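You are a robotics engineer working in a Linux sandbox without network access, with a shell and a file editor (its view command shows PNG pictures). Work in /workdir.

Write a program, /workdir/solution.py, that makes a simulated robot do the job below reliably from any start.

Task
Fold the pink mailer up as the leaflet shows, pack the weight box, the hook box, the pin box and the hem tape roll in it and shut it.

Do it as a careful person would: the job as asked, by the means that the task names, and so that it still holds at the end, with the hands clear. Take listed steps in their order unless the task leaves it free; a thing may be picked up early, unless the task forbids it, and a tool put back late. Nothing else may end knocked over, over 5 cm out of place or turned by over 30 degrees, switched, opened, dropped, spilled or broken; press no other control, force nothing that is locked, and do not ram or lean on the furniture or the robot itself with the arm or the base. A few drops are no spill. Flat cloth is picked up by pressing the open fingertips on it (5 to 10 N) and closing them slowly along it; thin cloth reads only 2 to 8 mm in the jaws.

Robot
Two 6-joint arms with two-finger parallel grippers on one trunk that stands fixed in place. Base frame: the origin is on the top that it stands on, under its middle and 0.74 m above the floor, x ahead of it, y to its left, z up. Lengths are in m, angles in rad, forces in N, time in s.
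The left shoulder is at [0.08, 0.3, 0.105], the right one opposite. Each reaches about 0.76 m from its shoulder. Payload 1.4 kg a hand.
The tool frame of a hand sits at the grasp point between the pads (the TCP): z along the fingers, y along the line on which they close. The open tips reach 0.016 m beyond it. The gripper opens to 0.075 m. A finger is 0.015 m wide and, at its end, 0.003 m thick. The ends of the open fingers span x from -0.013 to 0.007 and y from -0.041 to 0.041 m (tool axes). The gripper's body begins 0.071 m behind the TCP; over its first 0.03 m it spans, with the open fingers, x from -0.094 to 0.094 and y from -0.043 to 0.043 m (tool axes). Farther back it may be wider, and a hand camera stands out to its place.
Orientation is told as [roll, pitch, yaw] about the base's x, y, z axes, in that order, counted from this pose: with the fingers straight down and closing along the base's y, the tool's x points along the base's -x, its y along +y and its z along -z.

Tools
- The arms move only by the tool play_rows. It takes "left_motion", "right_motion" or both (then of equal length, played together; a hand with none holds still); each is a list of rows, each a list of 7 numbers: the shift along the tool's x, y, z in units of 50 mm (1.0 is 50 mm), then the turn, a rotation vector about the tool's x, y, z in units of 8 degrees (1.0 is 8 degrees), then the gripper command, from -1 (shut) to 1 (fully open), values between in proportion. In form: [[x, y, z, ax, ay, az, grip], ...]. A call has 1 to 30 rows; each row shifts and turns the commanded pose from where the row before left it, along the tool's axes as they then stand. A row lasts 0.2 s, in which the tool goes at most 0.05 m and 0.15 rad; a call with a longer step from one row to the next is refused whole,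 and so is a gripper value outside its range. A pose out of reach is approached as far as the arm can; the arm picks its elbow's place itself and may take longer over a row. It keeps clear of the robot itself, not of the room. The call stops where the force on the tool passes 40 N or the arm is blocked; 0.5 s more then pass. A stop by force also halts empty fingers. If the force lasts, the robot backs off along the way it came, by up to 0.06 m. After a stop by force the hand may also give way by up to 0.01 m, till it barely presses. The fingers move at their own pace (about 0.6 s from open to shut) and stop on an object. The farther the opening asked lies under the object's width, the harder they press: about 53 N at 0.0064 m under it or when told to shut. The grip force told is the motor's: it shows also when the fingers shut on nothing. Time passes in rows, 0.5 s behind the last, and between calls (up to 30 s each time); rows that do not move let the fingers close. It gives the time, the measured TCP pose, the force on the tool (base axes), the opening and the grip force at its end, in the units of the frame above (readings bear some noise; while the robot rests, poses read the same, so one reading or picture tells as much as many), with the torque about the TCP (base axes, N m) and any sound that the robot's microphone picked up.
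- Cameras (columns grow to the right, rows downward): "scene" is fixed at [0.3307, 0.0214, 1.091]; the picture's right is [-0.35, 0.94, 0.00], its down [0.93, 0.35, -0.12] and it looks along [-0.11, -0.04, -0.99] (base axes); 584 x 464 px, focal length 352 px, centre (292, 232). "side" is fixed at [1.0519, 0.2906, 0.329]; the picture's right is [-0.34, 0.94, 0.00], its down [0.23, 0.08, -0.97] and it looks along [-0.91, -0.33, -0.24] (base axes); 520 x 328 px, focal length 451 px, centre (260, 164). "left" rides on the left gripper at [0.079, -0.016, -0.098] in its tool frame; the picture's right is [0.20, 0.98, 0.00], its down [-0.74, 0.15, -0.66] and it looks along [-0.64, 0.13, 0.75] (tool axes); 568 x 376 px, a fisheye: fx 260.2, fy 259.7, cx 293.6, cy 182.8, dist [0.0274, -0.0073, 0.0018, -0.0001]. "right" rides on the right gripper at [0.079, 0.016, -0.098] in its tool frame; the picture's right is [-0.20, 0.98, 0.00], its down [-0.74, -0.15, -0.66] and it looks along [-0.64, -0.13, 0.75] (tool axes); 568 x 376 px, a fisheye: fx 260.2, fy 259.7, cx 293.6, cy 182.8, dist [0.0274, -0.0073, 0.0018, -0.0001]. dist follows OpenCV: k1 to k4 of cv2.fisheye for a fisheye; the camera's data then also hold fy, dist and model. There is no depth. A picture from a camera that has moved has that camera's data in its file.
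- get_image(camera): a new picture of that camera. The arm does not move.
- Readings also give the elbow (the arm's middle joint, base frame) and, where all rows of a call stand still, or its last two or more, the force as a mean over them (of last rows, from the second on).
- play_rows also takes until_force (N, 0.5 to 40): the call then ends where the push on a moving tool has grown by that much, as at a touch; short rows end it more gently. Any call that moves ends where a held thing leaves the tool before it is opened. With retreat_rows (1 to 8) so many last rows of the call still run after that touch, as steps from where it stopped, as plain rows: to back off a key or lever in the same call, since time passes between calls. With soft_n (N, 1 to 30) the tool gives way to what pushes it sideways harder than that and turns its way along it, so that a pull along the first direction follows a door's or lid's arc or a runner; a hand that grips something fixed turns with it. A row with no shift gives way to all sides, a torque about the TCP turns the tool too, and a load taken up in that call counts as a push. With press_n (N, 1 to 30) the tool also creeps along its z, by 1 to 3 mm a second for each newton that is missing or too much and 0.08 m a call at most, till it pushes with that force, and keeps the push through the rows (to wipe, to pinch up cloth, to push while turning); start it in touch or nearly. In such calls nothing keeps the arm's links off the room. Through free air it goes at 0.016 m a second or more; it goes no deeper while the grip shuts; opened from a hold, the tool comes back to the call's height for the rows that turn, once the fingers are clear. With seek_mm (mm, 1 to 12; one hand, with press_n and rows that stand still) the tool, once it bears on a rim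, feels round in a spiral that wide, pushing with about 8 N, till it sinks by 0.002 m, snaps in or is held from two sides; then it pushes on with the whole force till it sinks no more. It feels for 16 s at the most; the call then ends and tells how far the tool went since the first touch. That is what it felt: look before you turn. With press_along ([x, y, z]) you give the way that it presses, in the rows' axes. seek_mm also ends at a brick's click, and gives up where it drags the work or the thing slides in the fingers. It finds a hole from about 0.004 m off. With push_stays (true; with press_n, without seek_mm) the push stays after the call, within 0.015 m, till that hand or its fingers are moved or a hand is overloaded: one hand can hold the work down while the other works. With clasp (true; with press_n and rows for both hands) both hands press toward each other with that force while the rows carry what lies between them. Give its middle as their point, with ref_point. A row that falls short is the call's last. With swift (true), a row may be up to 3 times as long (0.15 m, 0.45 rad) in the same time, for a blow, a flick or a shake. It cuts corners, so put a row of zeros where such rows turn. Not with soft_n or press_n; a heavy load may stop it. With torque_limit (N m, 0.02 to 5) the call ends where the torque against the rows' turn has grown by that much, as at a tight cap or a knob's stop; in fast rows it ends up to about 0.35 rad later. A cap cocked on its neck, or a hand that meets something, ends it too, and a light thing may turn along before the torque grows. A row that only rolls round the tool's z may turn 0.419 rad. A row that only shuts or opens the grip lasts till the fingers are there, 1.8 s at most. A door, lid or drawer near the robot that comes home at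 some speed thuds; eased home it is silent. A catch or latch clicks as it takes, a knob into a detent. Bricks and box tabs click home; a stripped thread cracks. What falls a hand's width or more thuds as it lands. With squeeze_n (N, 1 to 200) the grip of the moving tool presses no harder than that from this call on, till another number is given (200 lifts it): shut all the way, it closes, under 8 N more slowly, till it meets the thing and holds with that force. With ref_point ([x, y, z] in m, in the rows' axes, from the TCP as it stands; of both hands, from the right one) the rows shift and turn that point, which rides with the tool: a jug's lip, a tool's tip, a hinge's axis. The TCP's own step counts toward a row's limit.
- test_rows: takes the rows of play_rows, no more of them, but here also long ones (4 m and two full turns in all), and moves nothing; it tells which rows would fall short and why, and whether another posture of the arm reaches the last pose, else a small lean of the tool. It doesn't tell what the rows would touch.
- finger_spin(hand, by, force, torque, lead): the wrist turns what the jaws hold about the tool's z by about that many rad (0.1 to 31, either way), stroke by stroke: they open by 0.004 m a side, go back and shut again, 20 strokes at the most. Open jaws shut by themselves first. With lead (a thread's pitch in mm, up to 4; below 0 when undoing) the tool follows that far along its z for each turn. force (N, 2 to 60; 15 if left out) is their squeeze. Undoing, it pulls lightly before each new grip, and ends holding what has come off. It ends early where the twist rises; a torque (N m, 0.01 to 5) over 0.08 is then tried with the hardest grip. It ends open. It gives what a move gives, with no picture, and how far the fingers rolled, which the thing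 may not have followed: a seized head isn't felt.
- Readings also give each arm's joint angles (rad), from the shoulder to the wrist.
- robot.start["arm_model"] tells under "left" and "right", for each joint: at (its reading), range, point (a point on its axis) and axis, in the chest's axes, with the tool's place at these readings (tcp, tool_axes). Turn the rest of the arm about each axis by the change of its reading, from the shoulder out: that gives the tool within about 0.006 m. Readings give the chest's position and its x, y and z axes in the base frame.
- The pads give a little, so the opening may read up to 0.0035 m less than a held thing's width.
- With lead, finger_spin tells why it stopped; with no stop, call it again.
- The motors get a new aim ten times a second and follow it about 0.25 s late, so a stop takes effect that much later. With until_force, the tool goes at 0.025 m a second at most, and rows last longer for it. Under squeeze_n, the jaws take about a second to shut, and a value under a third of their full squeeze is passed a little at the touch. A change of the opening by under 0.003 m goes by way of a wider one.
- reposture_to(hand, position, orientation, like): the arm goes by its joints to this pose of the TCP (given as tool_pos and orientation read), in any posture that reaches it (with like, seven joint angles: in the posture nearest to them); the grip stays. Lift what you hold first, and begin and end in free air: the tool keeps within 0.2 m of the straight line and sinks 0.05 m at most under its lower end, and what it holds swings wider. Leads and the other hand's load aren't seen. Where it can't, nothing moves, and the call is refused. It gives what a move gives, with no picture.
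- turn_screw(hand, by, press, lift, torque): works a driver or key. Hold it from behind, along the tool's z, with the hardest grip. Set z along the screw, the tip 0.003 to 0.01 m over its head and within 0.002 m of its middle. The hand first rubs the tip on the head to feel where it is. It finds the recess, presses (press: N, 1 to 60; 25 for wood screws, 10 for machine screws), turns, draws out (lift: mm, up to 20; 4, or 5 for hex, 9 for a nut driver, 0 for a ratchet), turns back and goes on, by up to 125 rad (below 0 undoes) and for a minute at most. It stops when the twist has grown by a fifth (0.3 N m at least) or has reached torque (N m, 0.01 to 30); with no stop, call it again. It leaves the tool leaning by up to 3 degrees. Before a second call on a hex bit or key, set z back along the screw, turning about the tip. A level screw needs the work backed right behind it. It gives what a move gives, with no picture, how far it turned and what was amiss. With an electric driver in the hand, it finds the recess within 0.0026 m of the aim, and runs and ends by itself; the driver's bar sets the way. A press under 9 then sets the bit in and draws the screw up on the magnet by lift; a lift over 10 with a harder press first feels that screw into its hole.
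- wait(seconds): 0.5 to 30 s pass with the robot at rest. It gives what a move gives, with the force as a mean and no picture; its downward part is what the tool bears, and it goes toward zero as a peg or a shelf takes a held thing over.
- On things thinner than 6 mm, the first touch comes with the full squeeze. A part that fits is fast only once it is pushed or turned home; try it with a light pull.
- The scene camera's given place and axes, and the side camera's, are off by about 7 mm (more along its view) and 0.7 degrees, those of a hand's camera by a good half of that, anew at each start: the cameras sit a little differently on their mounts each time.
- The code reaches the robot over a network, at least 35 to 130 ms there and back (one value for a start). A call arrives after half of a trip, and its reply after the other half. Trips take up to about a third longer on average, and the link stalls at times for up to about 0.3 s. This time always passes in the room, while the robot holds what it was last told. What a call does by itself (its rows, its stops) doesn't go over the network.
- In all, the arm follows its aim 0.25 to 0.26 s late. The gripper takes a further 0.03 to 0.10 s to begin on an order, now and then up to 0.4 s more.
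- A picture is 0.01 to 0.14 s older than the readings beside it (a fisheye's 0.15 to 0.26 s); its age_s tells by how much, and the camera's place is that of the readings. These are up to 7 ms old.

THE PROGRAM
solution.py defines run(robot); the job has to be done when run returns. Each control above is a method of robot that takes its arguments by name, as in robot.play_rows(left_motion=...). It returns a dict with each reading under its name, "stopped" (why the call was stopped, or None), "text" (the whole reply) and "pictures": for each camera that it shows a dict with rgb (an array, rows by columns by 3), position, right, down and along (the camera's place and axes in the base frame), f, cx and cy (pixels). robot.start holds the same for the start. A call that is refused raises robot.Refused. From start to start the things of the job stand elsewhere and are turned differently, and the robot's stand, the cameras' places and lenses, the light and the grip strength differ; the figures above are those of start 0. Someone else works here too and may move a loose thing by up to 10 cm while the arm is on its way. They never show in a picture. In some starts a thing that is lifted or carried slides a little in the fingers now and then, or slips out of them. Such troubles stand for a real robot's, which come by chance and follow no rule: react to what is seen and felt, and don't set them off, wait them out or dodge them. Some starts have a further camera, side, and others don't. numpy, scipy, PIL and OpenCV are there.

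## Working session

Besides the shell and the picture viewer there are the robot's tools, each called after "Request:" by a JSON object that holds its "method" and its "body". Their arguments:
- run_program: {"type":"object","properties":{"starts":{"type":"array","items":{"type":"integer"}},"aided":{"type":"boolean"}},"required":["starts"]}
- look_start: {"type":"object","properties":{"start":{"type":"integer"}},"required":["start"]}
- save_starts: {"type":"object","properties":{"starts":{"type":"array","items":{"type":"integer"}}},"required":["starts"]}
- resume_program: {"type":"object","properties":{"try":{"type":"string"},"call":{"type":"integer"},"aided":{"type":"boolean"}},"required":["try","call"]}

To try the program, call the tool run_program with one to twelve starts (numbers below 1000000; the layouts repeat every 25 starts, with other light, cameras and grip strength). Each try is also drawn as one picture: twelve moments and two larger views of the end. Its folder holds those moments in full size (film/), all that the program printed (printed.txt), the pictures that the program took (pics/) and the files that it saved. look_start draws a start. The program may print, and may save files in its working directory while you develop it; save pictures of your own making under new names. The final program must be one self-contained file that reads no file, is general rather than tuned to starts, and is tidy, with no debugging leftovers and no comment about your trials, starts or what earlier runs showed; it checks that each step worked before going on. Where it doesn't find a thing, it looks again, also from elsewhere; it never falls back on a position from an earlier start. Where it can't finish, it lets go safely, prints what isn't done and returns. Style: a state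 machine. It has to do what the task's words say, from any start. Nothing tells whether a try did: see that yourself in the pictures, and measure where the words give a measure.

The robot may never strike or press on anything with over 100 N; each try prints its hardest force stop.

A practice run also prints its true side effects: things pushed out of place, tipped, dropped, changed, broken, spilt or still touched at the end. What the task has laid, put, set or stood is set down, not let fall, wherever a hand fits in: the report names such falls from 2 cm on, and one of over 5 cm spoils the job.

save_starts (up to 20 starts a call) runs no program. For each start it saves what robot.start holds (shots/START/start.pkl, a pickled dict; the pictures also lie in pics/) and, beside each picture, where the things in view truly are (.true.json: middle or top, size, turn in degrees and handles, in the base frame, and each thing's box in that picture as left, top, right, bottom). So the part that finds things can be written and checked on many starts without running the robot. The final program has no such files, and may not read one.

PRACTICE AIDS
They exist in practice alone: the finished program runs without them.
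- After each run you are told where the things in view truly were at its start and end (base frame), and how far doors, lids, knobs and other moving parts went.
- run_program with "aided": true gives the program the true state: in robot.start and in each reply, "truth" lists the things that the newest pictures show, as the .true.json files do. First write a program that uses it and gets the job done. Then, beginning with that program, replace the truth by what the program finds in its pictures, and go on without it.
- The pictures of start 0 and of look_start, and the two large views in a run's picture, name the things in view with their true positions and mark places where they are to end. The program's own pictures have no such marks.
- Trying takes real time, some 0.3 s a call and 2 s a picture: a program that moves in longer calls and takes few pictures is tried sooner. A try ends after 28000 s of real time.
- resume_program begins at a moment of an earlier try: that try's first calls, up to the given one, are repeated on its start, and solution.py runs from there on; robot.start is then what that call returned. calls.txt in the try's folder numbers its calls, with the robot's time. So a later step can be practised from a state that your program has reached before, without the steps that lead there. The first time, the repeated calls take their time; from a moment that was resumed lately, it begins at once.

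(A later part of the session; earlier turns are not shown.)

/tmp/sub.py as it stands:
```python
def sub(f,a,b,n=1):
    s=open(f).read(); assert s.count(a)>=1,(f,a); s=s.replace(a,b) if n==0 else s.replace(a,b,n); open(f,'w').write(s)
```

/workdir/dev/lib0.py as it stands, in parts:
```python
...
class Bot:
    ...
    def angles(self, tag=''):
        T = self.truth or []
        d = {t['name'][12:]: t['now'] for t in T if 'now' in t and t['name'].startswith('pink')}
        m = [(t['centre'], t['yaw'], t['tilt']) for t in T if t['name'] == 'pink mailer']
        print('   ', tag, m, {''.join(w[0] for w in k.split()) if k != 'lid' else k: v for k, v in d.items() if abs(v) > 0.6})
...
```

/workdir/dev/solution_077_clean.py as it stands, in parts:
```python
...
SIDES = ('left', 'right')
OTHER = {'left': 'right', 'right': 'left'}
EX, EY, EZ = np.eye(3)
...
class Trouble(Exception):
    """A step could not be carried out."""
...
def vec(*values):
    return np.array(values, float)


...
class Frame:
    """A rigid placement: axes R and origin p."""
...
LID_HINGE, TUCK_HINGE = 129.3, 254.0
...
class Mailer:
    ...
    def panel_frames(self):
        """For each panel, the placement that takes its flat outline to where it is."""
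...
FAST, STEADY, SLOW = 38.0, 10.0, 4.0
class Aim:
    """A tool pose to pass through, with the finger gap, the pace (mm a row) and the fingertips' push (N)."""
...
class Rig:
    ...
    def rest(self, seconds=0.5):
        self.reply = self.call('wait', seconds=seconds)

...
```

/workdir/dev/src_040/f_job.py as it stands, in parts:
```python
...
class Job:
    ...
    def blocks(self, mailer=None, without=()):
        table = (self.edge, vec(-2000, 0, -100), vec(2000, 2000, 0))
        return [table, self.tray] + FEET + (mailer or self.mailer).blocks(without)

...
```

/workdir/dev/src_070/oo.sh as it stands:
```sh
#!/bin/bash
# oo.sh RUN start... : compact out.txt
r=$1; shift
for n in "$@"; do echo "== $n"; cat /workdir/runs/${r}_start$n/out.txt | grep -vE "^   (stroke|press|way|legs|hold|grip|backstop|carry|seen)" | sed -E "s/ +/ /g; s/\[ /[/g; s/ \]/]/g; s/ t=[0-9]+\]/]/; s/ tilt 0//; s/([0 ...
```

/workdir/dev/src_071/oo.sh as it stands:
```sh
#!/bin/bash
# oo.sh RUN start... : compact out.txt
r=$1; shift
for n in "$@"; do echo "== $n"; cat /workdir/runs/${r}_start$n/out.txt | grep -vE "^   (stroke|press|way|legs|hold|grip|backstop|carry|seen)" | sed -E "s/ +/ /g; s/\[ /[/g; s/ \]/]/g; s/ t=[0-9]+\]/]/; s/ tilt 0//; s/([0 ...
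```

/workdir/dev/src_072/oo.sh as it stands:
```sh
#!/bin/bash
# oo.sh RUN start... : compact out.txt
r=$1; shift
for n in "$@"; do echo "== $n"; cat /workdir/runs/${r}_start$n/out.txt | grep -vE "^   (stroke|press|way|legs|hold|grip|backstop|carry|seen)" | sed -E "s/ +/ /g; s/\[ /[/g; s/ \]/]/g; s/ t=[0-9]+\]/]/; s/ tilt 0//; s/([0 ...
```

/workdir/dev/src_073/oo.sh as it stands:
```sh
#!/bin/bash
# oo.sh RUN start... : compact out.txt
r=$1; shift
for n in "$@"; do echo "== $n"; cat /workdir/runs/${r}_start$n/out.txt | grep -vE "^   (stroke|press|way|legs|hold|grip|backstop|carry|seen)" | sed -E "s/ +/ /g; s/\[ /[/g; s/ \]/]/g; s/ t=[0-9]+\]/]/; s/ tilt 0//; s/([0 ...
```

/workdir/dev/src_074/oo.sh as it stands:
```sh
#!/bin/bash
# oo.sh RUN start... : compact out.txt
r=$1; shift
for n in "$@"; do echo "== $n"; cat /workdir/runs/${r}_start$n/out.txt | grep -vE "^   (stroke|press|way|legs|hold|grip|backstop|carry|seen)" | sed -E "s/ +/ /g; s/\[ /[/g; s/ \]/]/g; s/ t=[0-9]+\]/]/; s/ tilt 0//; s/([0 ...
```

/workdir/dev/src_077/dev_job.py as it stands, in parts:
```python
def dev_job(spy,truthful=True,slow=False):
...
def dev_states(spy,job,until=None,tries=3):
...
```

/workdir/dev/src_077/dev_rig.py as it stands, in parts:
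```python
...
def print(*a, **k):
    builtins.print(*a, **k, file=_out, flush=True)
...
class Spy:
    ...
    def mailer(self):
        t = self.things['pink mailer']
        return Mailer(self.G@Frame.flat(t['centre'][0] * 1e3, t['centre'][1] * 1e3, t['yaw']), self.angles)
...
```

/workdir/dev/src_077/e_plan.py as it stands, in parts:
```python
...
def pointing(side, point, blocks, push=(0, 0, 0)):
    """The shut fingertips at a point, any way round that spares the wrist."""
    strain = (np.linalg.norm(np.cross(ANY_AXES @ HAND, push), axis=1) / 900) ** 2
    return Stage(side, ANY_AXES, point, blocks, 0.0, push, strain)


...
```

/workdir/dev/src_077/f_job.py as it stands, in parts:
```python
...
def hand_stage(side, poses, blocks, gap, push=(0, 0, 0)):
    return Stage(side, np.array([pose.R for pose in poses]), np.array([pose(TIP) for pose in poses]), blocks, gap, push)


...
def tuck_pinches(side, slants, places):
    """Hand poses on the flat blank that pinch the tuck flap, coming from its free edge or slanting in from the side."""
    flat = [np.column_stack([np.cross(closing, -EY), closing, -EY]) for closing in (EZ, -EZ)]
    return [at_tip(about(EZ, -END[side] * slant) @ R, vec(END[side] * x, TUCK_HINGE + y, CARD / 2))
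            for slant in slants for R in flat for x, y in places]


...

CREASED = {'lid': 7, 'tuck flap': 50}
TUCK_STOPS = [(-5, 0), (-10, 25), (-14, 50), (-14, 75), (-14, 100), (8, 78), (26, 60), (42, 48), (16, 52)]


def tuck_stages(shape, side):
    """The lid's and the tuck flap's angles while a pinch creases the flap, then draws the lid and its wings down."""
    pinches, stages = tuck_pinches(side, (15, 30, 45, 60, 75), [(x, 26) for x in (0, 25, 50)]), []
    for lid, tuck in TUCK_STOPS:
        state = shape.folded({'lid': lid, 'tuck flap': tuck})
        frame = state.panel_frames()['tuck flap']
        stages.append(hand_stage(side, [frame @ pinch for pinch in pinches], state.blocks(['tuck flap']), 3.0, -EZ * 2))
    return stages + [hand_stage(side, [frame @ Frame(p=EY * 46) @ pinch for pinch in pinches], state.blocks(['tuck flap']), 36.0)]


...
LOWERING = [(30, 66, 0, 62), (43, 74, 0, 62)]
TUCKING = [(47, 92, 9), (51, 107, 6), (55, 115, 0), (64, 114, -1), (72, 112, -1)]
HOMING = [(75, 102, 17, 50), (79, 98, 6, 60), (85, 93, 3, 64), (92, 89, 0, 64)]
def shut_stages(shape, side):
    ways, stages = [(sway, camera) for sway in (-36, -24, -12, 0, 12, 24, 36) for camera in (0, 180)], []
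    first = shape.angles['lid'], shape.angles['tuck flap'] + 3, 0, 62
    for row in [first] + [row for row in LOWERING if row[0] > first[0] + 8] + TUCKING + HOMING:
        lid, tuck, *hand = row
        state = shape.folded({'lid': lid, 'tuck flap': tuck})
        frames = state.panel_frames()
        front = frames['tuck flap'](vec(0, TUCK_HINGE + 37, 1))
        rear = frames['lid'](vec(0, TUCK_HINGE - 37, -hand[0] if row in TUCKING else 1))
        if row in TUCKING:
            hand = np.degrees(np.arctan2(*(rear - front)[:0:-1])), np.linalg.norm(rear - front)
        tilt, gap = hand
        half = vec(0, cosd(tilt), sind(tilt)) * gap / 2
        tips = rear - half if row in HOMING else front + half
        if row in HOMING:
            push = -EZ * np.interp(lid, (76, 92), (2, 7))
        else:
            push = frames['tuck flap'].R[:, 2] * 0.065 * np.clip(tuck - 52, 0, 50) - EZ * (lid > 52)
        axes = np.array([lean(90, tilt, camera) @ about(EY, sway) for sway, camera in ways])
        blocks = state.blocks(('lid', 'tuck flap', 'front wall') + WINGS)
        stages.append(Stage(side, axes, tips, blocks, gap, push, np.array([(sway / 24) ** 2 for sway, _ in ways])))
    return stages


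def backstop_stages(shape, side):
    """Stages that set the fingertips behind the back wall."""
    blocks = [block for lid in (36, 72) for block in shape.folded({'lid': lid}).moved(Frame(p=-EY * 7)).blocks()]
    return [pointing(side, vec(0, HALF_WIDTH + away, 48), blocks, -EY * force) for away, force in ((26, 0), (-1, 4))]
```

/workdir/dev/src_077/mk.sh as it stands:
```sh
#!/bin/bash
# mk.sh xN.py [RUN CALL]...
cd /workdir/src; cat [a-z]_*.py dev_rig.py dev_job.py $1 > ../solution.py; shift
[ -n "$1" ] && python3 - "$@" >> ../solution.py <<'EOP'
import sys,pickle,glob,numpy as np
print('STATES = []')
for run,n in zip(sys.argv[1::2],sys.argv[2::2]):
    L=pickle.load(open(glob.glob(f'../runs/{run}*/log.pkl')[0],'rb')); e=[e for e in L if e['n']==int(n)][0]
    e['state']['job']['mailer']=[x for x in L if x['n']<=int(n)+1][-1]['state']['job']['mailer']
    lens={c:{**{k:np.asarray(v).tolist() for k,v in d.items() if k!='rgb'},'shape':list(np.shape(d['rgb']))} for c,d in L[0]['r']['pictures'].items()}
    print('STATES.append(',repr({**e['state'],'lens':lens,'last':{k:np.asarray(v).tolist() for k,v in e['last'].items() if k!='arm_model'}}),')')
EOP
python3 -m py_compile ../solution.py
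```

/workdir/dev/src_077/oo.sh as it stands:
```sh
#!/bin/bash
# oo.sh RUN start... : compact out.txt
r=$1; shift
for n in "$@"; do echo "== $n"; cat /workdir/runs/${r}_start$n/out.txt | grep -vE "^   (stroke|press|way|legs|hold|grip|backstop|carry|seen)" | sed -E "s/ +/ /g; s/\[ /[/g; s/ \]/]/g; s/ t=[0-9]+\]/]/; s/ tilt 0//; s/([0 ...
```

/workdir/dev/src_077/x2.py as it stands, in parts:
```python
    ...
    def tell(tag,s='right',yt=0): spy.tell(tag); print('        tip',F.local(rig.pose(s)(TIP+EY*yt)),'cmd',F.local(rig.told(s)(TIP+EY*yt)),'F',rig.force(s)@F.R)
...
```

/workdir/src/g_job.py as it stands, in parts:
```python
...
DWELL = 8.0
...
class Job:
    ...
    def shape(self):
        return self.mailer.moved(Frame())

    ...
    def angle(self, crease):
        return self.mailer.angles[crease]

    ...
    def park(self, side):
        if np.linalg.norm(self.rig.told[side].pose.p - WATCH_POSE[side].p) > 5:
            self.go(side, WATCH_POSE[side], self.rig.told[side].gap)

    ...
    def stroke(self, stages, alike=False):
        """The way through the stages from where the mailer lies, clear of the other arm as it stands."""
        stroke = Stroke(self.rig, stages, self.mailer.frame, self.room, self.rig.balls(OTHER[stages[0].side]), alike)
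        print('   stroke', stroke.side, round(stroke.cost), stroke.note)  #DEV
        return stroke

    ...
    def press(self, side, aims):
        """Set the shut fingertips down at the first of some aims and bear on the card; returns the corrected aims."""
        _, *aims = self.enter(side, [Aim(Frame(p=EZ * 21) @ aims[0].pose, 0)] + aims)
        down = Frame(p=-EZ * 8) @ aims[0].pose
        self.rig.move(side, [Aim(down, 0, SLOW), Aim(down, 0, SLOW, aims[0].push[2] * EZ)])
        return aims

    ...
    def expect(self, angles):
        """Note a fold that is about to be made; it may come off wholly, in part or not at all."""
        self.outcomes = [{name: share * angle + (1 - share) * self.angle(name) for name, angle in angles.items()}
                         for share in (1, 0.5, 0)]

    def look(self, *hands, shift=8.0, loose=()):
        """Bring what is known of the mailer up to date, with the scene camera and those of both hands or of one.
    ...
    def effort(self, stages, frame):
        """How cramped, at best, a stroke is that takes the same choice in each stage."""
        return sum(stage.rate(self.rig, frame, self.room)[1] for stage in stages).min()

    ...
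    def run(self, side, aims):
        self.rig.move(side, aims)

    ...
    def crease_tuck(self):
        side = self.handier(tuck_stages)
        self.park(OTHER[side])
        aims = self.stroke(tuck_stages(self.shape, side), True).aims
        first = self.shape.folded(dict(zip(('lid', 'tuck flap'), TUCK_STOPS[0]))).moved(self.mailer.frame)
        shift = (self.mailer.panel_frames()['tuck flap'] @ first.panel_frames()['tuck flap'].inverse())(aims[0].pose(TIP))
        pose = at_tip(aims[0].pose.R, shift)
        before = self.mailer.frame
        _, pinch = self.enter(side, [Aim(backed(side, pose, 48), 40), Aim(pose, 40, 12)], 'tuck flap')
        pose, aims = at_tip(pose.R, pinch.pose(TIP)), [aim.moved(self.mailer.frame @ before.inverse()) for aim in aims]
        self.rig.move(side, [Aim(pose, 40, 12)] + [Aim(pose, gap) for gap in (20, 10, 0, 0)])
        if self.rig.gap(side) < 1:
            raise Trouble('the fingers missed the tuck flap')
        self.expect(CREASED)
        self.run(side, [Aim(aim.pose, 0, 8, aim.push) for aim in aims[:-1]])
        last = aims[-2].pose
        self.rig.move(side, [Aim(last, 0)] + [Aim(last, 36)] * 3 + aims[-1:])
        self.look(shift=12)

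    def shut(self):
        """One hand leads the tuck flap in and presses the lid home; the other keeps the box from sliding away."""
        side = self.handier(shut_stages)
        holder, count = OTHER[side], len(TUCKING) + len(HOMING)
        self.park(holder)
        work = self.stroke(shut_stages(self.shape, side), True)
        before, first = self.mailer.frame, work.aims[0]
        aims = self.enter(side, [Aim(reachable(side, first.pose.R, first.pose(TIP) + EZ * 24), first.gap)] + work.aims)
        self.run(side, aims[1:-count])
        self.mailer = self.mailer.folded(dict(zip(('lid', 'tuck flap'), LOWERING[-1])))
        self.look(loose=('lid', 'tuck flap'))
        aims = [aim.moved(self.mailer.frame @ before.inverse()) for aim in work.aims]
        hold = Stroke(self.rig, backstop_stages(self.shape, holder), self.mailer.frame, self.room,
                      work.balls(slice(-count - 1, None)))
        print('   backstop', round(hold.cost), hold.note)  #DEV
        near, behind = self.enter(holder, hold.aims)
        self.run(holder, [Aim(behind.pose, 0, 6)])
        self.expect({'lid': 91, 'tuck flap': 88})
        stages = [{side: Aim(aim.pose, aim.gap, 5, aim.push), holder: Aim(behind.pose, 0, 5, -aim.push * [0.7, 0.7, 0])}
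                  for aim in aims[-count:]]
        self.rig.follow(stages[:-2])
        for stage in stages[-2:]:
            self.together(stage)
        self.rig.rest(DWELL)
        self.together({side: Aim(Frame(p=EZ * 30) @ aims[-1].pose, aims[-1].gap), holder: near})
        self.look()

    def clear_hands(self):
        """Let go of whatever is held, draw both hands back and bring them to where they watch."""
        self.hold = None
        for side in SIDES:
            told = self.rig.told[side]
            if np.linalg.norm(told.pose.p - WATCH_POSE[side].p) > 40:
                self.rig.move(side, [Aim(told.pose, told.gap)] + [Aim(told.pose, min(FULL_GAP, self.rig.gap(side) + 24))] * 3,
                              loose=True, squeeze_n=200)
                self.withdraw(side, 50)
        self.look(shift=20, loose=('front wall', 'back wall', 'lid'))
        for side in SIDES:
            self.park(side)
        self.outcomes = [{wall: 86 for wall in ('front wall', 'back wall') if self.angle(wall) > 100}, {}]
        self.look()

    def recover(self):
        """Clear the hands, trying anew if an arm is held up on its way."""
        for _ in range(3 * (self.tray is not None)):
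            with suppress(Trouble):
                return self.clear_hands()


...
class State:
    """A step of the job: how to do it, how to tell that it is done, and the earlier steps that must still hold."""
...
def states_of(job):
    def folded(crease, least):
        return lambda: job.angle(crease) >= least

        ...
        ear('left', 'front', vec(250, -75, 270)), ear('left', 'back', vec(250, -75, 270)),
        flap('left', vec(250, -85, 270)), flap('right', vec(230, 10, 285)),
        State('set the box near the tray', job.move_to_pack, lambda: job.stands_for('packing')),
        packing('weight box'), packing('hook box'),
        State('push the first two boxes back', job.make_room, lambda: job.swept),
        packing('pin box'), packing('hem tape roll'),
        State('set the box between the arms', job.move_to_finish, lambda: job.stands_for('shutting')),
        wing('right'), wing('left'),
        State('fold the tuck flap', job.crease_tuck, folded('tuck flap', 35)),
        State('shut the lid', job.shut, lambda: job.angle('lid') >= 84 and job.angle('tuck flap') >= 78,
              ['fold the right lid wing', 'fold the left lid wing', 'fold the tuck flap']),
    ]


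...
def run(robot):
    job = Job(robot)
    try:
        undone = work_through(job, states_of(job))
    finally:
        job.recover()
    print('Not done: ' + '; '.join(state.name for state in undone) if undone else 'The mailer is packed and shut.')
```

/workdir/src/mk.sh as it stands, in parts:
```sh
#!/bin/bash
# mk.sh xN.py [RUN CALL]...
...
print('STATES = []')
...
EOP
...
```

```bash
cd /workdir/src; sed -n '/^def pointing/,/^def /p' e_plan.py; python3 - <<'E'
import sys
sys.path.insert(0,'/tmp')
from sub import sub
sub('f_job.py',"""def tuck_stages(shape, side):
    \"\"\"The lid's and the tuck flap's angles while a pinch creases the flap, then draws the lid and its wings down.\"\"\"
    pinches, stages = tuck_pinches(side, (15, 30, 45, 60, 75), [(x, 26) for x in (0, 25, 50)]), []
    for lid, tuck in TUCK_STOPS:
""","""def tuck_stops(shape):
    \"\"\"The lid's and the tuck flap's angles on the way; a lid that is half shut is first raised again.\"\"\"
    lid, tuck = shape.angles['lid'], shape.angles['tuck flap']
    return TUCK_STOPS if lid < 15 else [(lid, tuck), (lid / 2 - 7, max(tuck, 50))] + TUCK_STOPS[3:]


def tuck_stages(shape, side):
    \"\"\"Stages in which a pinch creases the tuck flap, then draws the lid and its wings down.\"\"\"
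    pinches, stages = tuck_pinches(side, (15, 30, 45, 60, 75), [(x, 26) for x in (0, 25, 50)]), []
    for lid, tuck in tuck_stops(shape):
""")
sub('f_job.py',"""[row for row in LOWERING if row[0] > first[0] + 8] + TUCKING + HOMING:""","""[row for row in LOWERING[:-1] if row[0] > first[0] + 8] + LOWERING[-1:] + TUCKING + HOMING:""")
sub('f_job.py',"""def backstop_stages(shape, side):""","""def press_stages(shape, side):
    \"\"\"Stages that press the lid home with the shut fingertips.\"\"\"
    return [pointing(side, state.panel_frames()['lid'](vec(0, TUCK_HINGE - 25, 0)), state.blocks(['lid', 'tuck flap']), -EZ * 8)
            for state in (shape, shape.folded(SHUT))]


def backstop_stages(shape, side):""")
sub('f_job.py',"""CREASED = {'lid': 7, 'tuck flap': 50}
""","""CREASED, SHUT = {'lid': 7, 'tuck flap': 50}, {'lid': 91, 'tuck flap': 88}
""")
sub('g_job.py',"""dict(zip(('lid', 'tuck flap'), TUCK_STOPS[0]))""","""dict(zip(('lid', 'tuck flap'), tuck_stops(self.shape)[0]))""")
sub('g_job.py',"""        self.expect({'lid': 91, 'tuck flap': 88})
""","""        self.expect(SHUT)
""")
sub('g_job.py',"""    def clear_hands(self):""","""    def tucked(self):
        return self.angle('lid') >= 62 and self.angle('tuck flap') >= 78

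    def press_lid(self):
        side = min(SIDES, key=lambda side: self.effort(press_stages(self.shape, side), self.mailer.frame))
        self.park(OTHER[side])
        _, home = self.press(side, self.stroke(press_stages(self.shape, side)).aims)
        self.expect(SHUT)
        self.run(side, [Aim(home.pose, 0, SLOW, home.push)])
        self.rig.rest(DWELL)
        self.run(side, [Aim(Frame(p=EZ * 40) @ home.pose, 0)])
        self.look()

    def clear_hands(self):""")
sub('g_job.py',"""        State('fold the tuck flap', job.crease_tuck, folded('tuck flap', 35)),
        State('shut the lid', job.shut, lambda: job.angle('lid') >= 84 and job.angle('tuck flap') >= 78,
              ['fold the right lid wing', 'fold the left lid wing', 'fold the tuck flap']),
""","""        State('fold the tuck flap', job.crease_tuck,
              lambda: job.tucked() or job.angle('tuck flap') >= 35 and job.angle('lid') < 52),
        State('shut the lid', job.shut, job.tucked, ['fold the right lid wing', 'fold the left lid wing', 'fold the tuck flap']),
        State('press the lid home', job.press_lid, lambda: job.tucked() and job.angle('lid') >= 84, ['shut the lid']),
""")
E
cat > x9.py <<'E'
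def main(spy):
    job=dev_job(spy,False); real=job.shut; good=list(TUCKING); calls=[]
    def shut():
        calls.append(1)
        TUCKING[:]=good if len(calls)>1 else [(47,70,9),(51,62,6),(55,55,0),(64,45,-1),(72,30,-1)]
        try: real()
        finally: TUCKING[:]=good
        if len(calls)==1 and type(spy.robot).__name__=='Fake': job.mailer=job.mailer.folded({'lid':np.float64(50),'tuck flap':np.float64(30)})
        spy.fresh|=set(); print('   est',round(job.angle('lid')),round(job.angle('tuck flap')))
    job.shut=shut
    dev_states(spy,job,tries=3)
    if job.tucked():
        print('press the lid home'); job.press_lid(); print('   est',round(job.angle('lid')),round(job.angle('tuck flap'))); spy.tell('END')
    job.recover()
E
./mk.sh x9.py; ls /tmp/fk_*@18.pkl /tmp/fk_*@19.pkl; sed -n '/def effort/,/def station/p' g_job.py; sed -n '/def move_box/,/def move_to_pack/p' g_job.py
```

```text
def pointing(side, point, blocks, push=(0, 0, 0)):
    """The shut fingertips at a point, any way round that spares the wrist."""
    strain = (np.linalg.norm(np.cross(ANY_AXES @ HAND, push), axis=1) / 900) ** 2
    return Stage(side, ANY_AXES, point, blocks, 0.0, push, strain)


def pressing(side, point, blocks, push):
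/tmp/fk_0@18.pkl
/tmp/fk_0@19.pkl
/tmp/fk_11@18.pkl
/tmp/fk_11@19.pkl
/tmp/fk_12@18.pkl
/tmp/fk_12@19.pkl
/tmp/fk_16@18.pkl
/tmp/fk_16@19.pkl
/tmp/fk_17@18.pkl
/tmp/fk_17@19.pkl
/tmp/fk_18@18.pkl
/tmp/fk_18@19.pkl
/tmp/fk_1@18.pkl
/tmp/fk_1@19.pkl
/tmp/fk_2@18.pkl
/tmp/fk_2@19.pkl
/tmp/fk_3@18.pkl
/tmp/fk_3@19.pkl
/tmp/fk_4@18.pkl
/tmp/fk_4@19.pkl
/tmp/fk_6@18.pkl
/tmp/fk_6@19.pkl
/tmp/fk_7@18.pkl
/tmp/fk_7@19.pkl
/tmp/fk_8@18.pkl
/tmp/fk_8@19.pkl
/tmp/fk_9@18.pkl
/tmp/fk_9@19.pkl
    def effort(self, stages, frame):
        """How cramped, at best, a stroke is that takes the same choice in each stage."""
        return sum(stage.rate(self.rig, frame, self.room)[1] for stage in stages).min()

    def station(self, usual, tasks, later=(), packing=False):
    def move_box(self, purpose, usual, tasks, later=()):
        """Slide the folded box to where the tasks can be done, unless they can where it stands."""
        goal, *_ = self.station(usual, [(stages, True, None) for stages in tasks], later, purpose == 'packing')
        if goal is not self.mailer.frame:
            self.bring(self.handle(goal), goal)
        self.let_go()
        self.stations[purpose] = goal

    def handle(self, goal):
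        """The grips on that wall of the folded box by which it is best slid to a goal."""
        def cost(grips, handicap):
            frames = self.mailer.frame, goal
            rated = [[gripping(side, grips, self.shape).rate(self.rig, frame, self.room)[1] for frame in frames]
                     for side in SIDES]
            return np.sum(rated, 1).min() + handicap - REGRIP * bool(self.hold and self.hold[1] in grips)

        print('   handle', [np.round(cost(*c)).item() for c in ((END_GRIPS['left'], 0), (END_GRIPS['right'], 20), (FRONT_GRIPS, 40))])  #DEV
        return min((END_GRIPS['left'], 0), (END_GRIPS['right'], 20), (FRONT_GRIPS, 40), key=lambda choice: cost(*choice))[0]

    def stands_for(self, purpose):
        """Whether the box is still about where it was to be set for a purpose."""
        if purpose not in self.stations:
            return False
        off = self.stations[purpose].inverse() @ self.mailer.frame
        return np.linalg.norm(off.p) < 55 and abs(off.yaw) < 22

    def move_to_pack(self):
```

```bash
cd /workdir/src; for a in "4@18 0@18" "11@18 8@18"; do for n in $a; do (OMP_NUM_THREADS=1 python3 fake.py $n > /tmp/fake_$n.txt 2>&1 &) ; done; sleep 14; done; for n in 4 0 11 8; do echo == $n; cut -c1-170 /tmp/fake_$n@18.txt; done
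```

```text
== 4
fold the tuck flap
   @ 18 428 550
   handier {'left': 202.0, 'right': 2.0}
   stroke right 2 0 0 0 0 0 0 0 1 0 0 45>96 c-96 | 47>76 c-76 | 54>60 c-60 | 69>49 c-49 | 86>45 c-45 | 89>45 c-45 | 74>47 c-47
shut the lid
   @ 19 443 574
   handier {'left': 227.0, 'right': 27.0}
   stroke right 27 2 2 2 2 2 2 2 2 2 2 2 2 36>89 c-90 | 36>93 c-91 | 36>96 c-93 | 37>101 c-95 | 36>96 c-93 | 39>68 c-78 | 36>81 c-85 | 36>85 c-87 | 36>89 c-90
   backstop 1 0 1 48>-126 c-108
   est 50 30
fold the tuck flap
   @ 18 468 609
   handier {'left': 206.0, 'right': 6.0}
   stroke right 6 4 0 0 0 0 0 1 0 0 82>45 c-45 | 74>47 c-47 | 69>49 c-49 | 86>45 c-45 | 89>45 c-45 | 74>47 c-47
shut the lid
   @ 19 481 636
   handier {'left': 227.0, 'right': 27.0}
   stroke right 27 2 2 2 2 2 2 2 2 2 2 2 2 36>89 c-90 | 37>78 c-84 | 40>67 c-77 | 41>62 c-74 | 45>55 c-70 | 49>50 c-66 | 39>68 c-78 | 36>81 c-85 | 36>85 c-87 | 36>89 c-90
   backstop 1 0 1 48>-126 c-108
   est 91 88
LEFT []
press the lid home
   stroke right 0 0 0 12>89 c-90
   est 91 88
  [517 t=692] END [233, 35] 45.0 tilt 0 
4@18 robot time 697 cpu 5.8 tests 2
== 0
fold the tuck flap
   @ 18 458 571
   handier {'left': 202.0, 'right': 2.0}
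   stroke right 2 0 0 0 0 0 0 0 1 0 0 45>96 c-96 | 47>76 c-76 | 54>60 c-60 | 69>49 c-49 | 86>45 c-45 | 89>45 c-45 | 74>47 c-47
shut the lid
   @ 19 473 595
   handier {'left': 227.0, 'right': 27.0}
   stroke right 27 2 2 2 2 2 2 2 2 2 2 2 2 36>89 c-90 | 36>93 c-91 | 36>96 c-93 | 37>101 c-95 | 36>96 c-93 | 39>68 c-78 | 36>81 c-85 | 36>85 c-87 | 36>89 c-90
   backstop 2 0 1 60>-120 c120 | 48>-126 c112
   est 50 30
fold the tuck flap
   @ 18 498 626
   handier {'left': 206.0, 'right': 6.0}
   stroke right 6 4 0 0 0 0 0 1 0 0 82>45 c-45 | 74>47 c-47 | 69>49 c-49 | 86>45 c-45 | 89>45 c-45 | 74>47 c-47
shut the lid
   @ 19 511 649
   handier {'left': 227.0, 'right': 27.0}
   stroke right 27 2 2 2 2 2 2 2 2 2 2 2 2 36>89 c-90 | 37>78 c-84 | 40>67 c-77 | 41>62 c-74 | 45>55 c-70 | 49>50 c-66 | 39>68 c-78 | 36>81 c-85 | 36>85 c-87 | 36>89 c-90
   backstop 2 0 1 60>-120 c120 | 48>-126 c112
   est 91 88
LEFT []
press the lid home
   stroke right 0 0 0 12>89 c-90
   est 91 88
  [547 t=698] END [92, -106] 45.0 tilt 0 
0@18 robot time 703 cpu 5.2 tests 2
== 11
fold the tuck flap
   @ 18 498 650
   handier {'left': 212.0, 'right': inf}
   stroke left 12 0 0 0 0 5 0 0 7 0 0 60>-93 c101 | 61>-82 c67 | 66>-71 c45 | 75>-63 c33 | 87>-60 c30 | 89>-60 c30 | 78>-62 c32
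shut the lid
   @ 19 515 676
   handier {'left': 227.0, 'right': 25.0}
   stroke right 25 14 1 1 1 1 1 1 1 1 1 1 1 24>89 c-90 | 24>95 c-91 | 24>99 c-91 | 25>107 c-93 | 24>101 c-92 | 24>99 c-92 | 29>56 c-82 | 25>76 c-87 | 24>83 c-88 | 24>89 c
   backstop 2 0 1 48>-126 c-108
   est 50 30
fold the tuck flap
   @ 18 541 713
   handier {'left': 243.0, 'right': 23.0}
   stroke right 23 13 0 0 0 0 0 7 0 2 80>30 c-60 | 70>32 c-62 | 64>33 c-63 | 85>30 c-60 | 89>30 c-60 | 70>32 c-62
shut the lid
   @ 19 557 744
   handier {'left': 227.0, 'right': 25.0}
   stroke right 25 14 1 1 1 1 1 1 1 1 1 1 1 24>89 c-90 | 25>72 c-86 | 30>55 c-82 | 32>50 c-80 | 37>42 c-77 | 43>36 c-75 | 29>56 c-82 | 25>76 c-87 | 24>83 c-88 | 24>89 c-9
   backstop 1 0 1 48>-126 c-108
   est 91 88
LEFT []
press the lid home
   stroke right 0 0 0 12>89 c-90
   est 91 88
  [594 t=798] END [140, 90] 90.0 tilt 0 
11@18 robot time 803 cpu 6.5 tests 6
== 8
fold the tuck flap
   @ 18 496 589
   handier {'left': 316.0, 'right': inf}
   stroke left 116 0 0 0 8 59 15 2 33 0 0 75>-91 c112 | 75>-86 c48 | 78>-81 c25 | 82>-76 c17 | 89>-75 c15 | 90>-75 c15 | 84>-76 c16
shut the lid
   @ 19 511 609
   handier {'left': 227.0, 'right': 17.0}
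   stroke right 17 6 1 1 1 1 1 1 1 1 1 1 1 24>89 c-90 | 24>95 c-91 | 24>99 c-91 | 25>107 c-93 | 24>101 c-92 | 24>99 c-92 | 29>56 c-82 | 25>76 c-87 | 24>83 c-88 | 24>89 c-
   backstop 2 0 1 60>-120 c120
   est 50 30
fold the tuck flap
   @ 18 537 643
   handier {'left': 317.0, 'right': 23.0}
   stroke right 23 9 0 0 1 1 1 12 0 0 80>30 c-60 | 70>32 c-62 | 64>33 c-63 | 85>30 c-60 | 89>30 c-60 | 70>32 c-62
   in ['enter', 'go', 'travel', 'travel_rows', 'route', 'route', 'route']
  no free way for the right arm
fold the tuck flap
   @ 18 547 651
   handier {'left': 317.0, 'right': 23.0}
   stroke right 23 9 0 0 1 1 1 12 0 0 80>30 c-60 | 70>32 c-62 | 64>33 c-63 | 85>30 c-60 | 89>30 c-60 | 70>32 c-62
```

```bash
cd /workdir/src; tail -12 /tmp/fake_8@18.txt | cut -c1-170; sed -n '/def clearance/,/def anchor/p' d_motion.py | head -120
```

```text
   handier {'left': 317.0, 'right': 23.0}
   stroke right 23 9 0 0 1 1 1 12 0 0 80>30 c-60 | 70>32 c-62 | 64>33 c-63 | 85>30 c-60 | 89>30 c-60 | 70>32 c-62
   in ['enter', 'go', 'travel', 'travel_rows', 'route', 'route', 'route']
  no free way for the right arm
fold the tuck flap
   @ 18 547 651
   handier {'left': 317.0, 'right': 23.0}
   stroke right 23 9 0 0 1 1 1 12 0 0 80>30 c-60 | 70>32 c-62 | 64>33 c-63 | 85>30 c-60 | 89>30 c-60 | 70>32 c-62
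   in ['enter', 'go', 'travel', 'travel_rows', 'route', 'route', 'route']
  no free way for the right arm
LEFT ['fold the tuck flap']
8@18 robot time 651 cpu 16.9 tests 0
    def clearance(self, side, joints, gap, blocks, other):
        """Gaps to the table and the things on it, and to the robot, for each posture."""
        balls = arm_balls(side, joints, gap)
        things = block_gaps(balls[:, MOVING], RADII[MOVING], blocks)
        return things, robot_gaps(balls, other)

    def route(self, side, start, goal, gap, blocks, margin):
        """Postures that lead through free air from one posture to another, by a narrower way if need be."""
        other = self.balls(OTHER[side])
        ends = self.clearance(side, np.array([start, goal]), gap, blocks, other)

        def advance(a, b):
            """The last posture on the straight way that is reached freely."""
            q = joint_line(a, b)
            away = [np.abs(q - end).max(1) * 40 for end in (start, goal)]
            free = wrist_reach(q) > min(85, wrist_reach([start, goal]).min() - 1)
            for gaps, at_ends, wanted in zip(self.clearance(side, q, gap, blocks, other), ends, (margin, 25.0)):
                free &= gaps >= np.minimum(wanted, np.minimum(at_ends[0] + away[0], at_ends[1] + away[1]) - 2)
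            return b if free.all() else q[max(0, free.argmin() - 1)]

        def shifted(q, shifts):
            pose = tool_frame(side, q)
            moved, room = solve_joints(side, [pose.R] * len(shifts), pose.p + np.array(shifts))
            return list(np.clip(moved, LOW + 0.03, HIGH - 0.03)[room > -0.3])

        def shortened(chain):
            if len(chain) < 3:
                return chain
            k = next((k for k in range(len(chain) - 1, 1, -1) if advance(chain[0], chain[k]) is chain[k]), 1)
            return chain[:1] + shortened(chain[k:])

        if advance(start, goal) is goal:
            return [start, goal]
        trees = []
        for end in (start, goal):
            back = -tool_frame(side, end).R[:, 2]
            ways = [way * reach for reach in (40, 90, 150) for way in (EZ, back, unit(EZ + back))]
            trees.append([[end]] + [[end, q] for q in shifted(end, ways) if advance(end, q) is q])
        joined = sorted(((a, b) for a in trees[0] for b in trees[1]), key=lambda pair: joint_length(pair[0] + pair[1][::-1]))
        for a, b in joined[1:40]:
            if advance(a[-1], b[-1]) is b[-1]:
                return a + b[::-1]
        for attempt in range(400):
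            via = start + (goal - start) * self.random.uniform(size=6) + self.random.normal(size=6) * 0.4
            via = np.clip(via - vec(0, 0.25, 0.2, 0, 0, 0), np.maximum(LOW + 0.1, vec(-3, -0.5, 0.9, -3, -3, -3)), HIGH - 0.1)
            chains = {}
            for k in (attempt % 2, 1 - attempt % 2):
                nearest = min(trees[k], key=lambda chain: np.abs(chain[-1] - via).sum())
                aim, via = via, advance(nearest[-1], via)
                chains[k] = nearest + [via]
                if np.abs(via - nearest[-1]).max() > 0.03:
                    trees[k].append(chains[k])
            if via is aim:
                return shortened(chains[0] + chains[1][-2::-1])
        if margin > 8:
            return self.route(side, start, goal, gap, blocks, margin / 2)
        raise Trouble(f'no free way for the {side} arm')

    def travel_rows(self, side, goal, gap, blocks, margin=18.0):
        last = self.told[side].pose
        (start, end), room = solve_joints(side, [last.R, goal.R], [last.p, goal.p])
        if room[1] < 0:
            raise Trouble(f'a pose is out of the {side} arm\'s reach')
        chain = self.route(side, np.clip(start, LOW + 0.01, HIGH - 0.01), end, gap, blocks, margin)
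        way = []
        for a, b in zip(chain, chain[1:]):
            fine = [tool_frame(side, q) for q in joint_line(a, b, 0.015)]
            for here, ahead in zip(fine, fine[1:] + [None]):
                if ahead is None or row_count(last, ahead, FAST) > 1:
                    way.append(Aim(here, gap, FAST))
                    last = here
        return self.rows(side, way)

    def travel(self, side, goal, gap, blocks, margin=18.0):
        self.anchor(side)
        self.play({side: self.travel_rows(side, goal, gap, blocks, margin)})
```

```bash
cd /workdir/src; python3 - <<'E'
import sys
sys.path.insert(0,'/tmp')
from sub import sub
sub('g_job.py',"""holder: near})
        self.look()
""","""holder: near})
        self.look()
        if not self.tucked():
            raise Trouble('the tuck flap has not gone in')
""")
sub('g_job.py',"""loose=('front wall', 'back wall', 'lid'))""","""loose=('front wall', 'back wall', 'lid', 'tuck flap'))""")
sub('x9.py',"""'tuck flap':np.float64(30)})""","""'tuck flap':np.float64(30)}); raise Trouble('faked')""")
E
./mk.sh x9.py; for n in 8@18 9@18; do (OMP_NUM_THREADS=1 python3 fake.py $n > /tmp/fake_$n.txt 2>&1 &) ; done; sleep 13; for n in 8 9; do echo == $n; cut -c1-130 /tmp/fake_$n@18.txt | tail -17; done; ./mk.sh x9.py 074_start118 399
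```

```text
== 8
shut the lid
   @ 19 511 609
   handier {'left': 227.0, 'right': 17.0}
   stroke right 17 6 1 1 1 1 1 1 1 1 1 1 1 24>89 c-90 | 24>95 c-91 | 24>99 c-91 | 25>107 c-93 | 24>101 c-92 | 24>99 c-92 | 29>56 c
   backstop 2 0 1 60>-120 c120
   in []
  faked
fold the tuck flap
   @ 18 549 653
   handier {'left': 317.0, 'right': 23.0}
   stroke right 23 9 0 0 1 1 1 12 0 0 80>30 c-60 | 70>32 c-62 | 64>33 c-63 | 85>30 c-60 | 89>30 c-60 | 70>32 c-62
   in ['enter', 'go', 'travel', 'travel_rows', 'route', 'route', 'route']
  no free way for the right arm
fold the tuck flap
   @ 18 555 653
   handier {'left': 317.0, 'right': 23.0}
   stroke right 23 9 0 0 1 1 1 12 0 0 80>30 c-60 | 70>32 c-62 | 64>33 c-63 | 85>30 c-60 | 89>30 c-60 | 70>32 c-62
== 9
  faked
fold the tuck flap
   @ 18 525 648
   handier {'left': 205.0, 'right': 37.0}
   stroke right 37 1 0 0 0 0 1 35 0 0 80>30 c-60 | 70>32 c-62 | 64>33 c-63 | 85>30 c-60 | 89>30 c-60 | 70>32 c-62
shut the lid
   @ 19 535 668
   handier {'left': 227.0, 'right': 28.0}
   stroke right 28 3 2 2 2 2 2 2 2 2 2 2 2 36>89 c-90 | 37>78 c-84 | 40>67 c-77 | 41>62 c-74 | 45>55 c-70 | 49>50 c-66 | 39>68 c-7
   backstop 1 0 1 48>-126 c-108
   est 91 88
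LEFT []
press the lid home
   stroke right 0 0 0 12>89 c-90
   est 91 88
  [571 t=723] END [92, -106] 45.0 tilt 0 
9@18 robot time 728 cpu 6.6 tests 0
```

```bash
cd /workdir/src; python3 - <<'E'
import sys
sys.path.insert(0,'/tmp')
from sub import sub
sub('f_job.py',"""    for lid, tuck in tuck_stops(shape):
""","""    if shape.angles['lid'] >= HALF_SHUT:
        nearing = [shape.panel_frames()['tuck flap'] @ pinch @ Frame(p=-EZ * 56) for pinch in pinches]
        stages.append(hand_stage(side, nearing, shape.blocks(), 40.0))
    for lid, tuck in tuck_stops(shape):
""")
sub('f_job.py',"""TUCK_STOPS if lid < 15 else""","""TUCK_STOPS if lid < HALF_SHUT else""")
sub('f_job.py',"""TUCK_STOPS = [""","""HALF_SHUT = 15
TUCK_STOPS = [""")
sub('g_job.py',"""        aims = self.stroke(tuck_stages(self.shape, side), True).aims
""","""        stops = tuck_stops(self.shape)
        aims = self.stroke(tuck_stages(self.shape, side), True).aims[-len(stops) - 1:]
""")
sub('g_job.py',"""tuck_stops(self.shape)[0]))""","""stops[0]))""")
E
./mk.sh x9.py; for n in 8@18 12@18; do (OMP_NUM_THREADS=1 timeout 40 python3 fake.py $n > /tmp/fake_$n.txt 2>&1 &) ; done; sleep 16; for n in 8 12; do echo == $n; cut -c1-130 /tmp/fake_$n@18.txt | sed -n '/faked/,$p'; done; ./mk.sh x9.py 074_start118 399
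```

```text
== 8
  faked
fold the tuck flap
   @ 18 549 653
   handier {'left': 563.0, 'right': inf}
   station 14 40 [335. -40.] 255 [27, 0]
   handle [232.0, 207.0, 545.0]
   way 18
   legs 651.0 [('right', '15>-90 c-90', [94.0, 25.0, 32.0], 3), ('right', '30>90 c89', [94.0, -25.0, 32.0], 5)]
   stroke right 0 0 0 0 0 0 0 0 0 0 0 82>30 c-60 | 74>32 c-62 | 69>34 c-64 | 86>30 c-60 | 89>30 c-60 | 74>32 c-62
shut the lid
   @ 19 596 707
   handier {'left': 451.0, 'right': 27.0}
   stroke right 27 2 2 2 2 2 2 2 2 2 2 2 2 36>75 c-105 | 37>63 c-99 | 40>52 c-92 | 41>47 c-89 | 45>40 c-85 | 49>35 c-81 | 39>53 c-
   backstop 15 1 10 36>-105 c116 | 60>-119 c127
   est 91 88
LEFT []
press the lid home
   stroke right 0 0 0 12>75 c-105
   est 91 88
  [632 t=756] END [127, -141] 45.0 tilt 0 
8@18 robot time 761 cpu 9.2 tests 3
== 12
  faked
fold the tuck flap
   @ 18 546 669
   handier {'left': 212.0, 'right': 12.0}
   stroke right 12 2 1 0 0 0 0 1 8 0 0 82>45 c-45 | 74>47 c-47 | 69>49 c-49 | 86>45 c-45 | 89>45 c-45 | 74>47 c-47
shut the lid
   @ 19 556 691
   handier {'left': 227.0, 'right': 27.0}
   stroke right 27 2 2 2 2 2 2 2 2 2 2 2 2 36>89 c-90 | 37>78 c-84 | 40>67 c-77 | 41>62 c-74 | 45>55 c-70 | 49>50 c-66 | 39>68 c-7
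   backstop 1 0 1 48>-126 c-108
   est 91 88
LEFT []
press the lid home
   stroke right 0 0 0 12>89 c-90
   est 91 88
  [592 t=746] END [92, -106] 45.0 tilt 0 
12@18 robot time 752 cpu 6.6 tests 0
```

Request:
{"method": "resume_program", "body": {"try": "074_start118", "call": 399, "aided": true}}

```text
start 118: the program ran to its end; ended at 883 s after 215 calls; force stops 0; side effects: none; picture: runs/078_start118/film.png
truly, at the start (base frame, m): pink mailer middle [0.092, -0.106, 0.002], turned 45.0 degrees; weight box middle [0.344, 0.152, 0.014], turned -26.0 degrees; pink mailer inside top [0.089, -0.103, 0.003], turned 45.0 degrees; hook box middle [0.432, 0.101, 0.015], turned -33.0 degrees; pin box middle [0.383, 0.219, 0.014], turned -28.0 degrees; hem tape roll middle [0.472, 0.169, 0.015], turned -30.0 degrees; bobbin cover middle [0.481, 0.403, 0.018], turned 45.0 degrees; thread guide post middle [0.431, 0.445, 0.027], turned 45.0 degrees; notions order tray middle [0.408, 0.16, 0.005], turned -30.0 degrees; bobbin case middle [0.544, 0.332, 0.007], turned 45.0 degrees; pin rack middle [0.484, 0.442, 0.009], turned 45.0 degrees; spool felt middle [0.528, 0.45, 0.015], turned 45.0 degrees; spool pin middle [0.481, 0.495, 0.051], turned 45.0 degrees; wound bobbin middle [0.594, 0.382, 0.006], turned 45.0 degrees; hem guide middle [0.629, 0.31, 0.008], turned 45.0 degrees; pink mailer right front ear middle [0.247, -0.086, 0.002], turned to -0.0 degrees (shut 90.0, open 0.0)
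truly, at the end (base frame, m): pink mailer middle [0.29, -0.037, 0.002], turned -103.0 degrees; weight box middle [0.329, -0.009, 0.012], turned -104.0 degrees; pin box middle [0.268, 0.0, 0.012], turned -104.0 degrees; hem tape roll middle [0.252, -0.066, 0.013], turned -127.0 degrees; pink mailer right lid wing middle [0.267, -0.121, 0.081], turned to 88.3 degrees (shut 90.0, open 0.0); pink mailer right wall top middle [0.269, -0.13, 0.067], turned to 80.2 degrees (shut 90.0, open 0.0); pink mailer right outer wall middle [0.268, -0.133, 0.034], turned to 89.7 degrees (shut 90.0, open 0.0); pink mailer right inner wall middle [0.27, -0.126, 0.036], turned to 99.1 degrees (shut 90.0, open 0.0); notions order tray middle [0.408, 0.161, 0.005], turned -31.0 degrees; thread guide post middle [0.431, 0.445, 0.027], turned 45.0 degrees; bobbin cover middle [0.481, 0.403, 0.018], turned 45.0 degrees; pink mailer left lid wing middle [0.307, 0.049, 0.081], turned to 88.3 degrees (shut 90.0, open 0.0); pink mailer left wall top middle [0.312, 0.056, 0.067], turned to 80.3 degrees (shut 90.0, open 0.0); pink mailer lid middle [0.301, -0.039, 0.101], turned to 55.6 degrees (shut 90.0, open 0.0); pink mailer left outer wall middle [0.313, 0.059, 0.034], turned to 89.6 degrees (shut 90.0, open 0.0); pink mailer left front ear middle [0.276, 0.064, 0.035], turned to 89.6 degrees (shut 90.0, open 0.0)
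truly, parts that move: pink mailer right front ear turns from 90 (shut) to 0 (open) degrees: -0 at the start, -0 to 89.6 on the way, 89.6 at the end; pink mailer right wall top turns from 90 (shut) to 0 (open) degrees: 80 at the start, 80 to 80.2 on the way, 80.2 at the end; pink mailer front wall turns from 90 (shut) to 0 (open) degrees: 86.2 at the start, 86.2 to 86.2 on the way, 86.2 at the end; pink mailer right inner wall turns from 90 (shut) to 0 (open) degrees: 99.3 at the start, 99.1 to 99.3 on the way, 99.1 at the end; pink mailer right outer wall turns from 90 (shut) to 0 (open) degrees: 89.6 at the start, 89.6 to 89.7 on the way, 89.7 at the end; pink mailer back wall turns from 90 (shut) to 0 (open) degrees: 88.3 at the start, 88.2 to 91.2 on the way, 91.2 at the end; pink mailer right lid wing turns from 90 (shut) to 0 (open) degrees: 1.1 at the start, 1 to 150.3 on the way, 88.3 at the end; pink mailer left wall top turns from 90 (shut) to 0 (open) degrees: 80.1 at the start, 79.9 to 80.3 on the way, 80.3 at the end
```

```bash
cd /workdir/src; ./oo.sh 078 118 >/dev/null; sed -n '/^fold the tuck/,$p' /workdir/runs/078_start118/out.txt | cut -c1-220
```

```text
fold the tuck flap
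   @ 18 518 763
  [522 t=768] {'rlw': 14, 'liw': -10, 'lwt': 10} [168, -20] -94.0 tilt 0 
   handier {'left': 1886.0, 'right': 2123.0}
   station 7 30 [315. -40.] 255 [18, 1]
   handle [12.0, 25.0, 47.0]
   way 26
   legs 12.0 [('right', '30>90 c-90', [-94.0, -25.0, 32.0], 9)]
  [527 t=781] {'rwt': 9, 'liw': -10, 'lwt': 10, 'riw': -10} [168, -20] -94.0 tilt 0 
  [534 t=791] {'rwt': 9, 'liw': -10, 'lwt': 9, 'riw': -10} [169, -20] -94.0 tilt 0 
  [539 t=796] {'liw': -10, 'lwt': 9, 'riw': -10} [301, -39] -106.0 tilt 1 
  [543 t=800] {'rwt': 9, 'liw': -10, 'lwt': 9} [301, -39] -106.0 tilt 0 lid=-22
   stroke right 0 0 0 0 0 0 0 0 0 0 0 45>80 c-111 | 47>60 c-91 | 55>44 c-75 | 69>33 c-64 | 87>29 c-60 | 89>29 c-60 | 74>31 c-62
  [546 t=807] {'rwt': 9, 'riw': -10} [301, -39] -106.0 tilt 0 
  [553 t=823] {'rwt': 9, 'lwt': 9, 'riw': -10} [298, -38] -105.0 tilt 0 lid=6 tf=49
shut the lid
   @ 19 553 823
   handier {'left': inf, 'right': 15.0}
   stroke right 15 4 1 1 1 1 1 1 1 1 1 1 1 24>75 c-104 | 24>79 c-105 | 24>84 c-106 | 25>92 c-108 | 24>85 c-106 | 24>84 c-106 | 29>42 c-97 | 25>62 c-102 | 24>68 c-103 | 24>75 c-104
  [556 t=828] {'rwt': 10, 'liw': -10, 'lwt': 9, 'riw': -10} [298, -38] -105.0 tilt 0 
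  [560 t=832] {'rwt': 9, 'liw': -10, 'lwt': 9, 'riw': -10} [298, -38] -105.0 tilt 0 lid=44 tf=70
   backstop 7 0 4 60>-120 c127 | 60>-120 c142
  [563 t=836] {'rwt': 10, 'liw': -10, 'lwt': 9, 'riw': -10} [298, -38] -105.0 tilt 0 
  [584 t=865] {'rlw': -9, 'rwt': 9, 'lwt': 9, 'riw': -10} [290, -37] -103.0 tilt 0 lid=72 tf=41 rlw=89
   in ['shut']
  the tuck flap has not gone in
  [591 t=872] {'rlw': -10, 'rwt': 9, 'liw': -9, 'lwt': 9, 'riw': -10} [290, -37] -103.0 tilt 0 lid=56
  [596 t=878] {'rlw': -11, 'rwt': 9, 'lwt': 9, 'riw': -10} [290, -37] -103.0 tilt 0 
fold the tuck flap
   @ 18 596 878
   handier {'left': inf, 'right': inf}
   station 1 15 [294.8 -35.8] 257 [15]
   in ['stroke', '__init__']
  a place is out of reach
  [599 t=878] {'rlw': -12, 'rwt': 9, 'lwt': 9, 'riw': -10} [290, -37] -103.0 tilt 0 
  [602 t=878] {'rlw': -12, 'rwt': 9, 'lwt': 9, 'riw': -10} [290, -37] -103.0 tilt 0 
fold the tuck flap
   @ 18 602 878
   handier {'left': inf, 'right': inf}
   station 1 15 [295.  -35.8] 257 [15]
   in ['stroke', '__init__']
  a place is out of reach
  [605 t=878] {'rlw': -12, 'rwt': 9, 'lwt': 9, 'riw': -10} [290, -37] -103.0 tilt 0 
  [608 t=878] {'rlw': -12, 'rwt': 9, 'lwt': 9, 'riw': -10} [290, -37] -103.0 tilt 0 
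LEFT ['fold the tuck flap']
  [608 t=878] END [290, -37] -103.0 tilt 0 fw=86 bw=91 lid=56 tf=42 lfe=90 lbe=90 low=90 lwt=80 liw=99 llw=88 rfe=90 rbe=90 row=90 rwt=80 riw=99 rlw=88
     [('weig', [-36, 32, 12], 0), ('hook', [50, 29, 13], 0), ('pin ', [-31, -30, 12], 0), ('hem ', [37, -31, 13], 0)]
  [611 t=878] {'rlw': -12, 'rwt': 9, 'liw': -9, 'lwt': 9, 'riw': -10} [290, -37] -103.0 tilt 0 
  [614 t=878] {'rlw': -12, 'rwt': 9, 'liw': -9, 'lwt': 9, 'riw': -10} [290, -37] -103.0 tilt 0 
```

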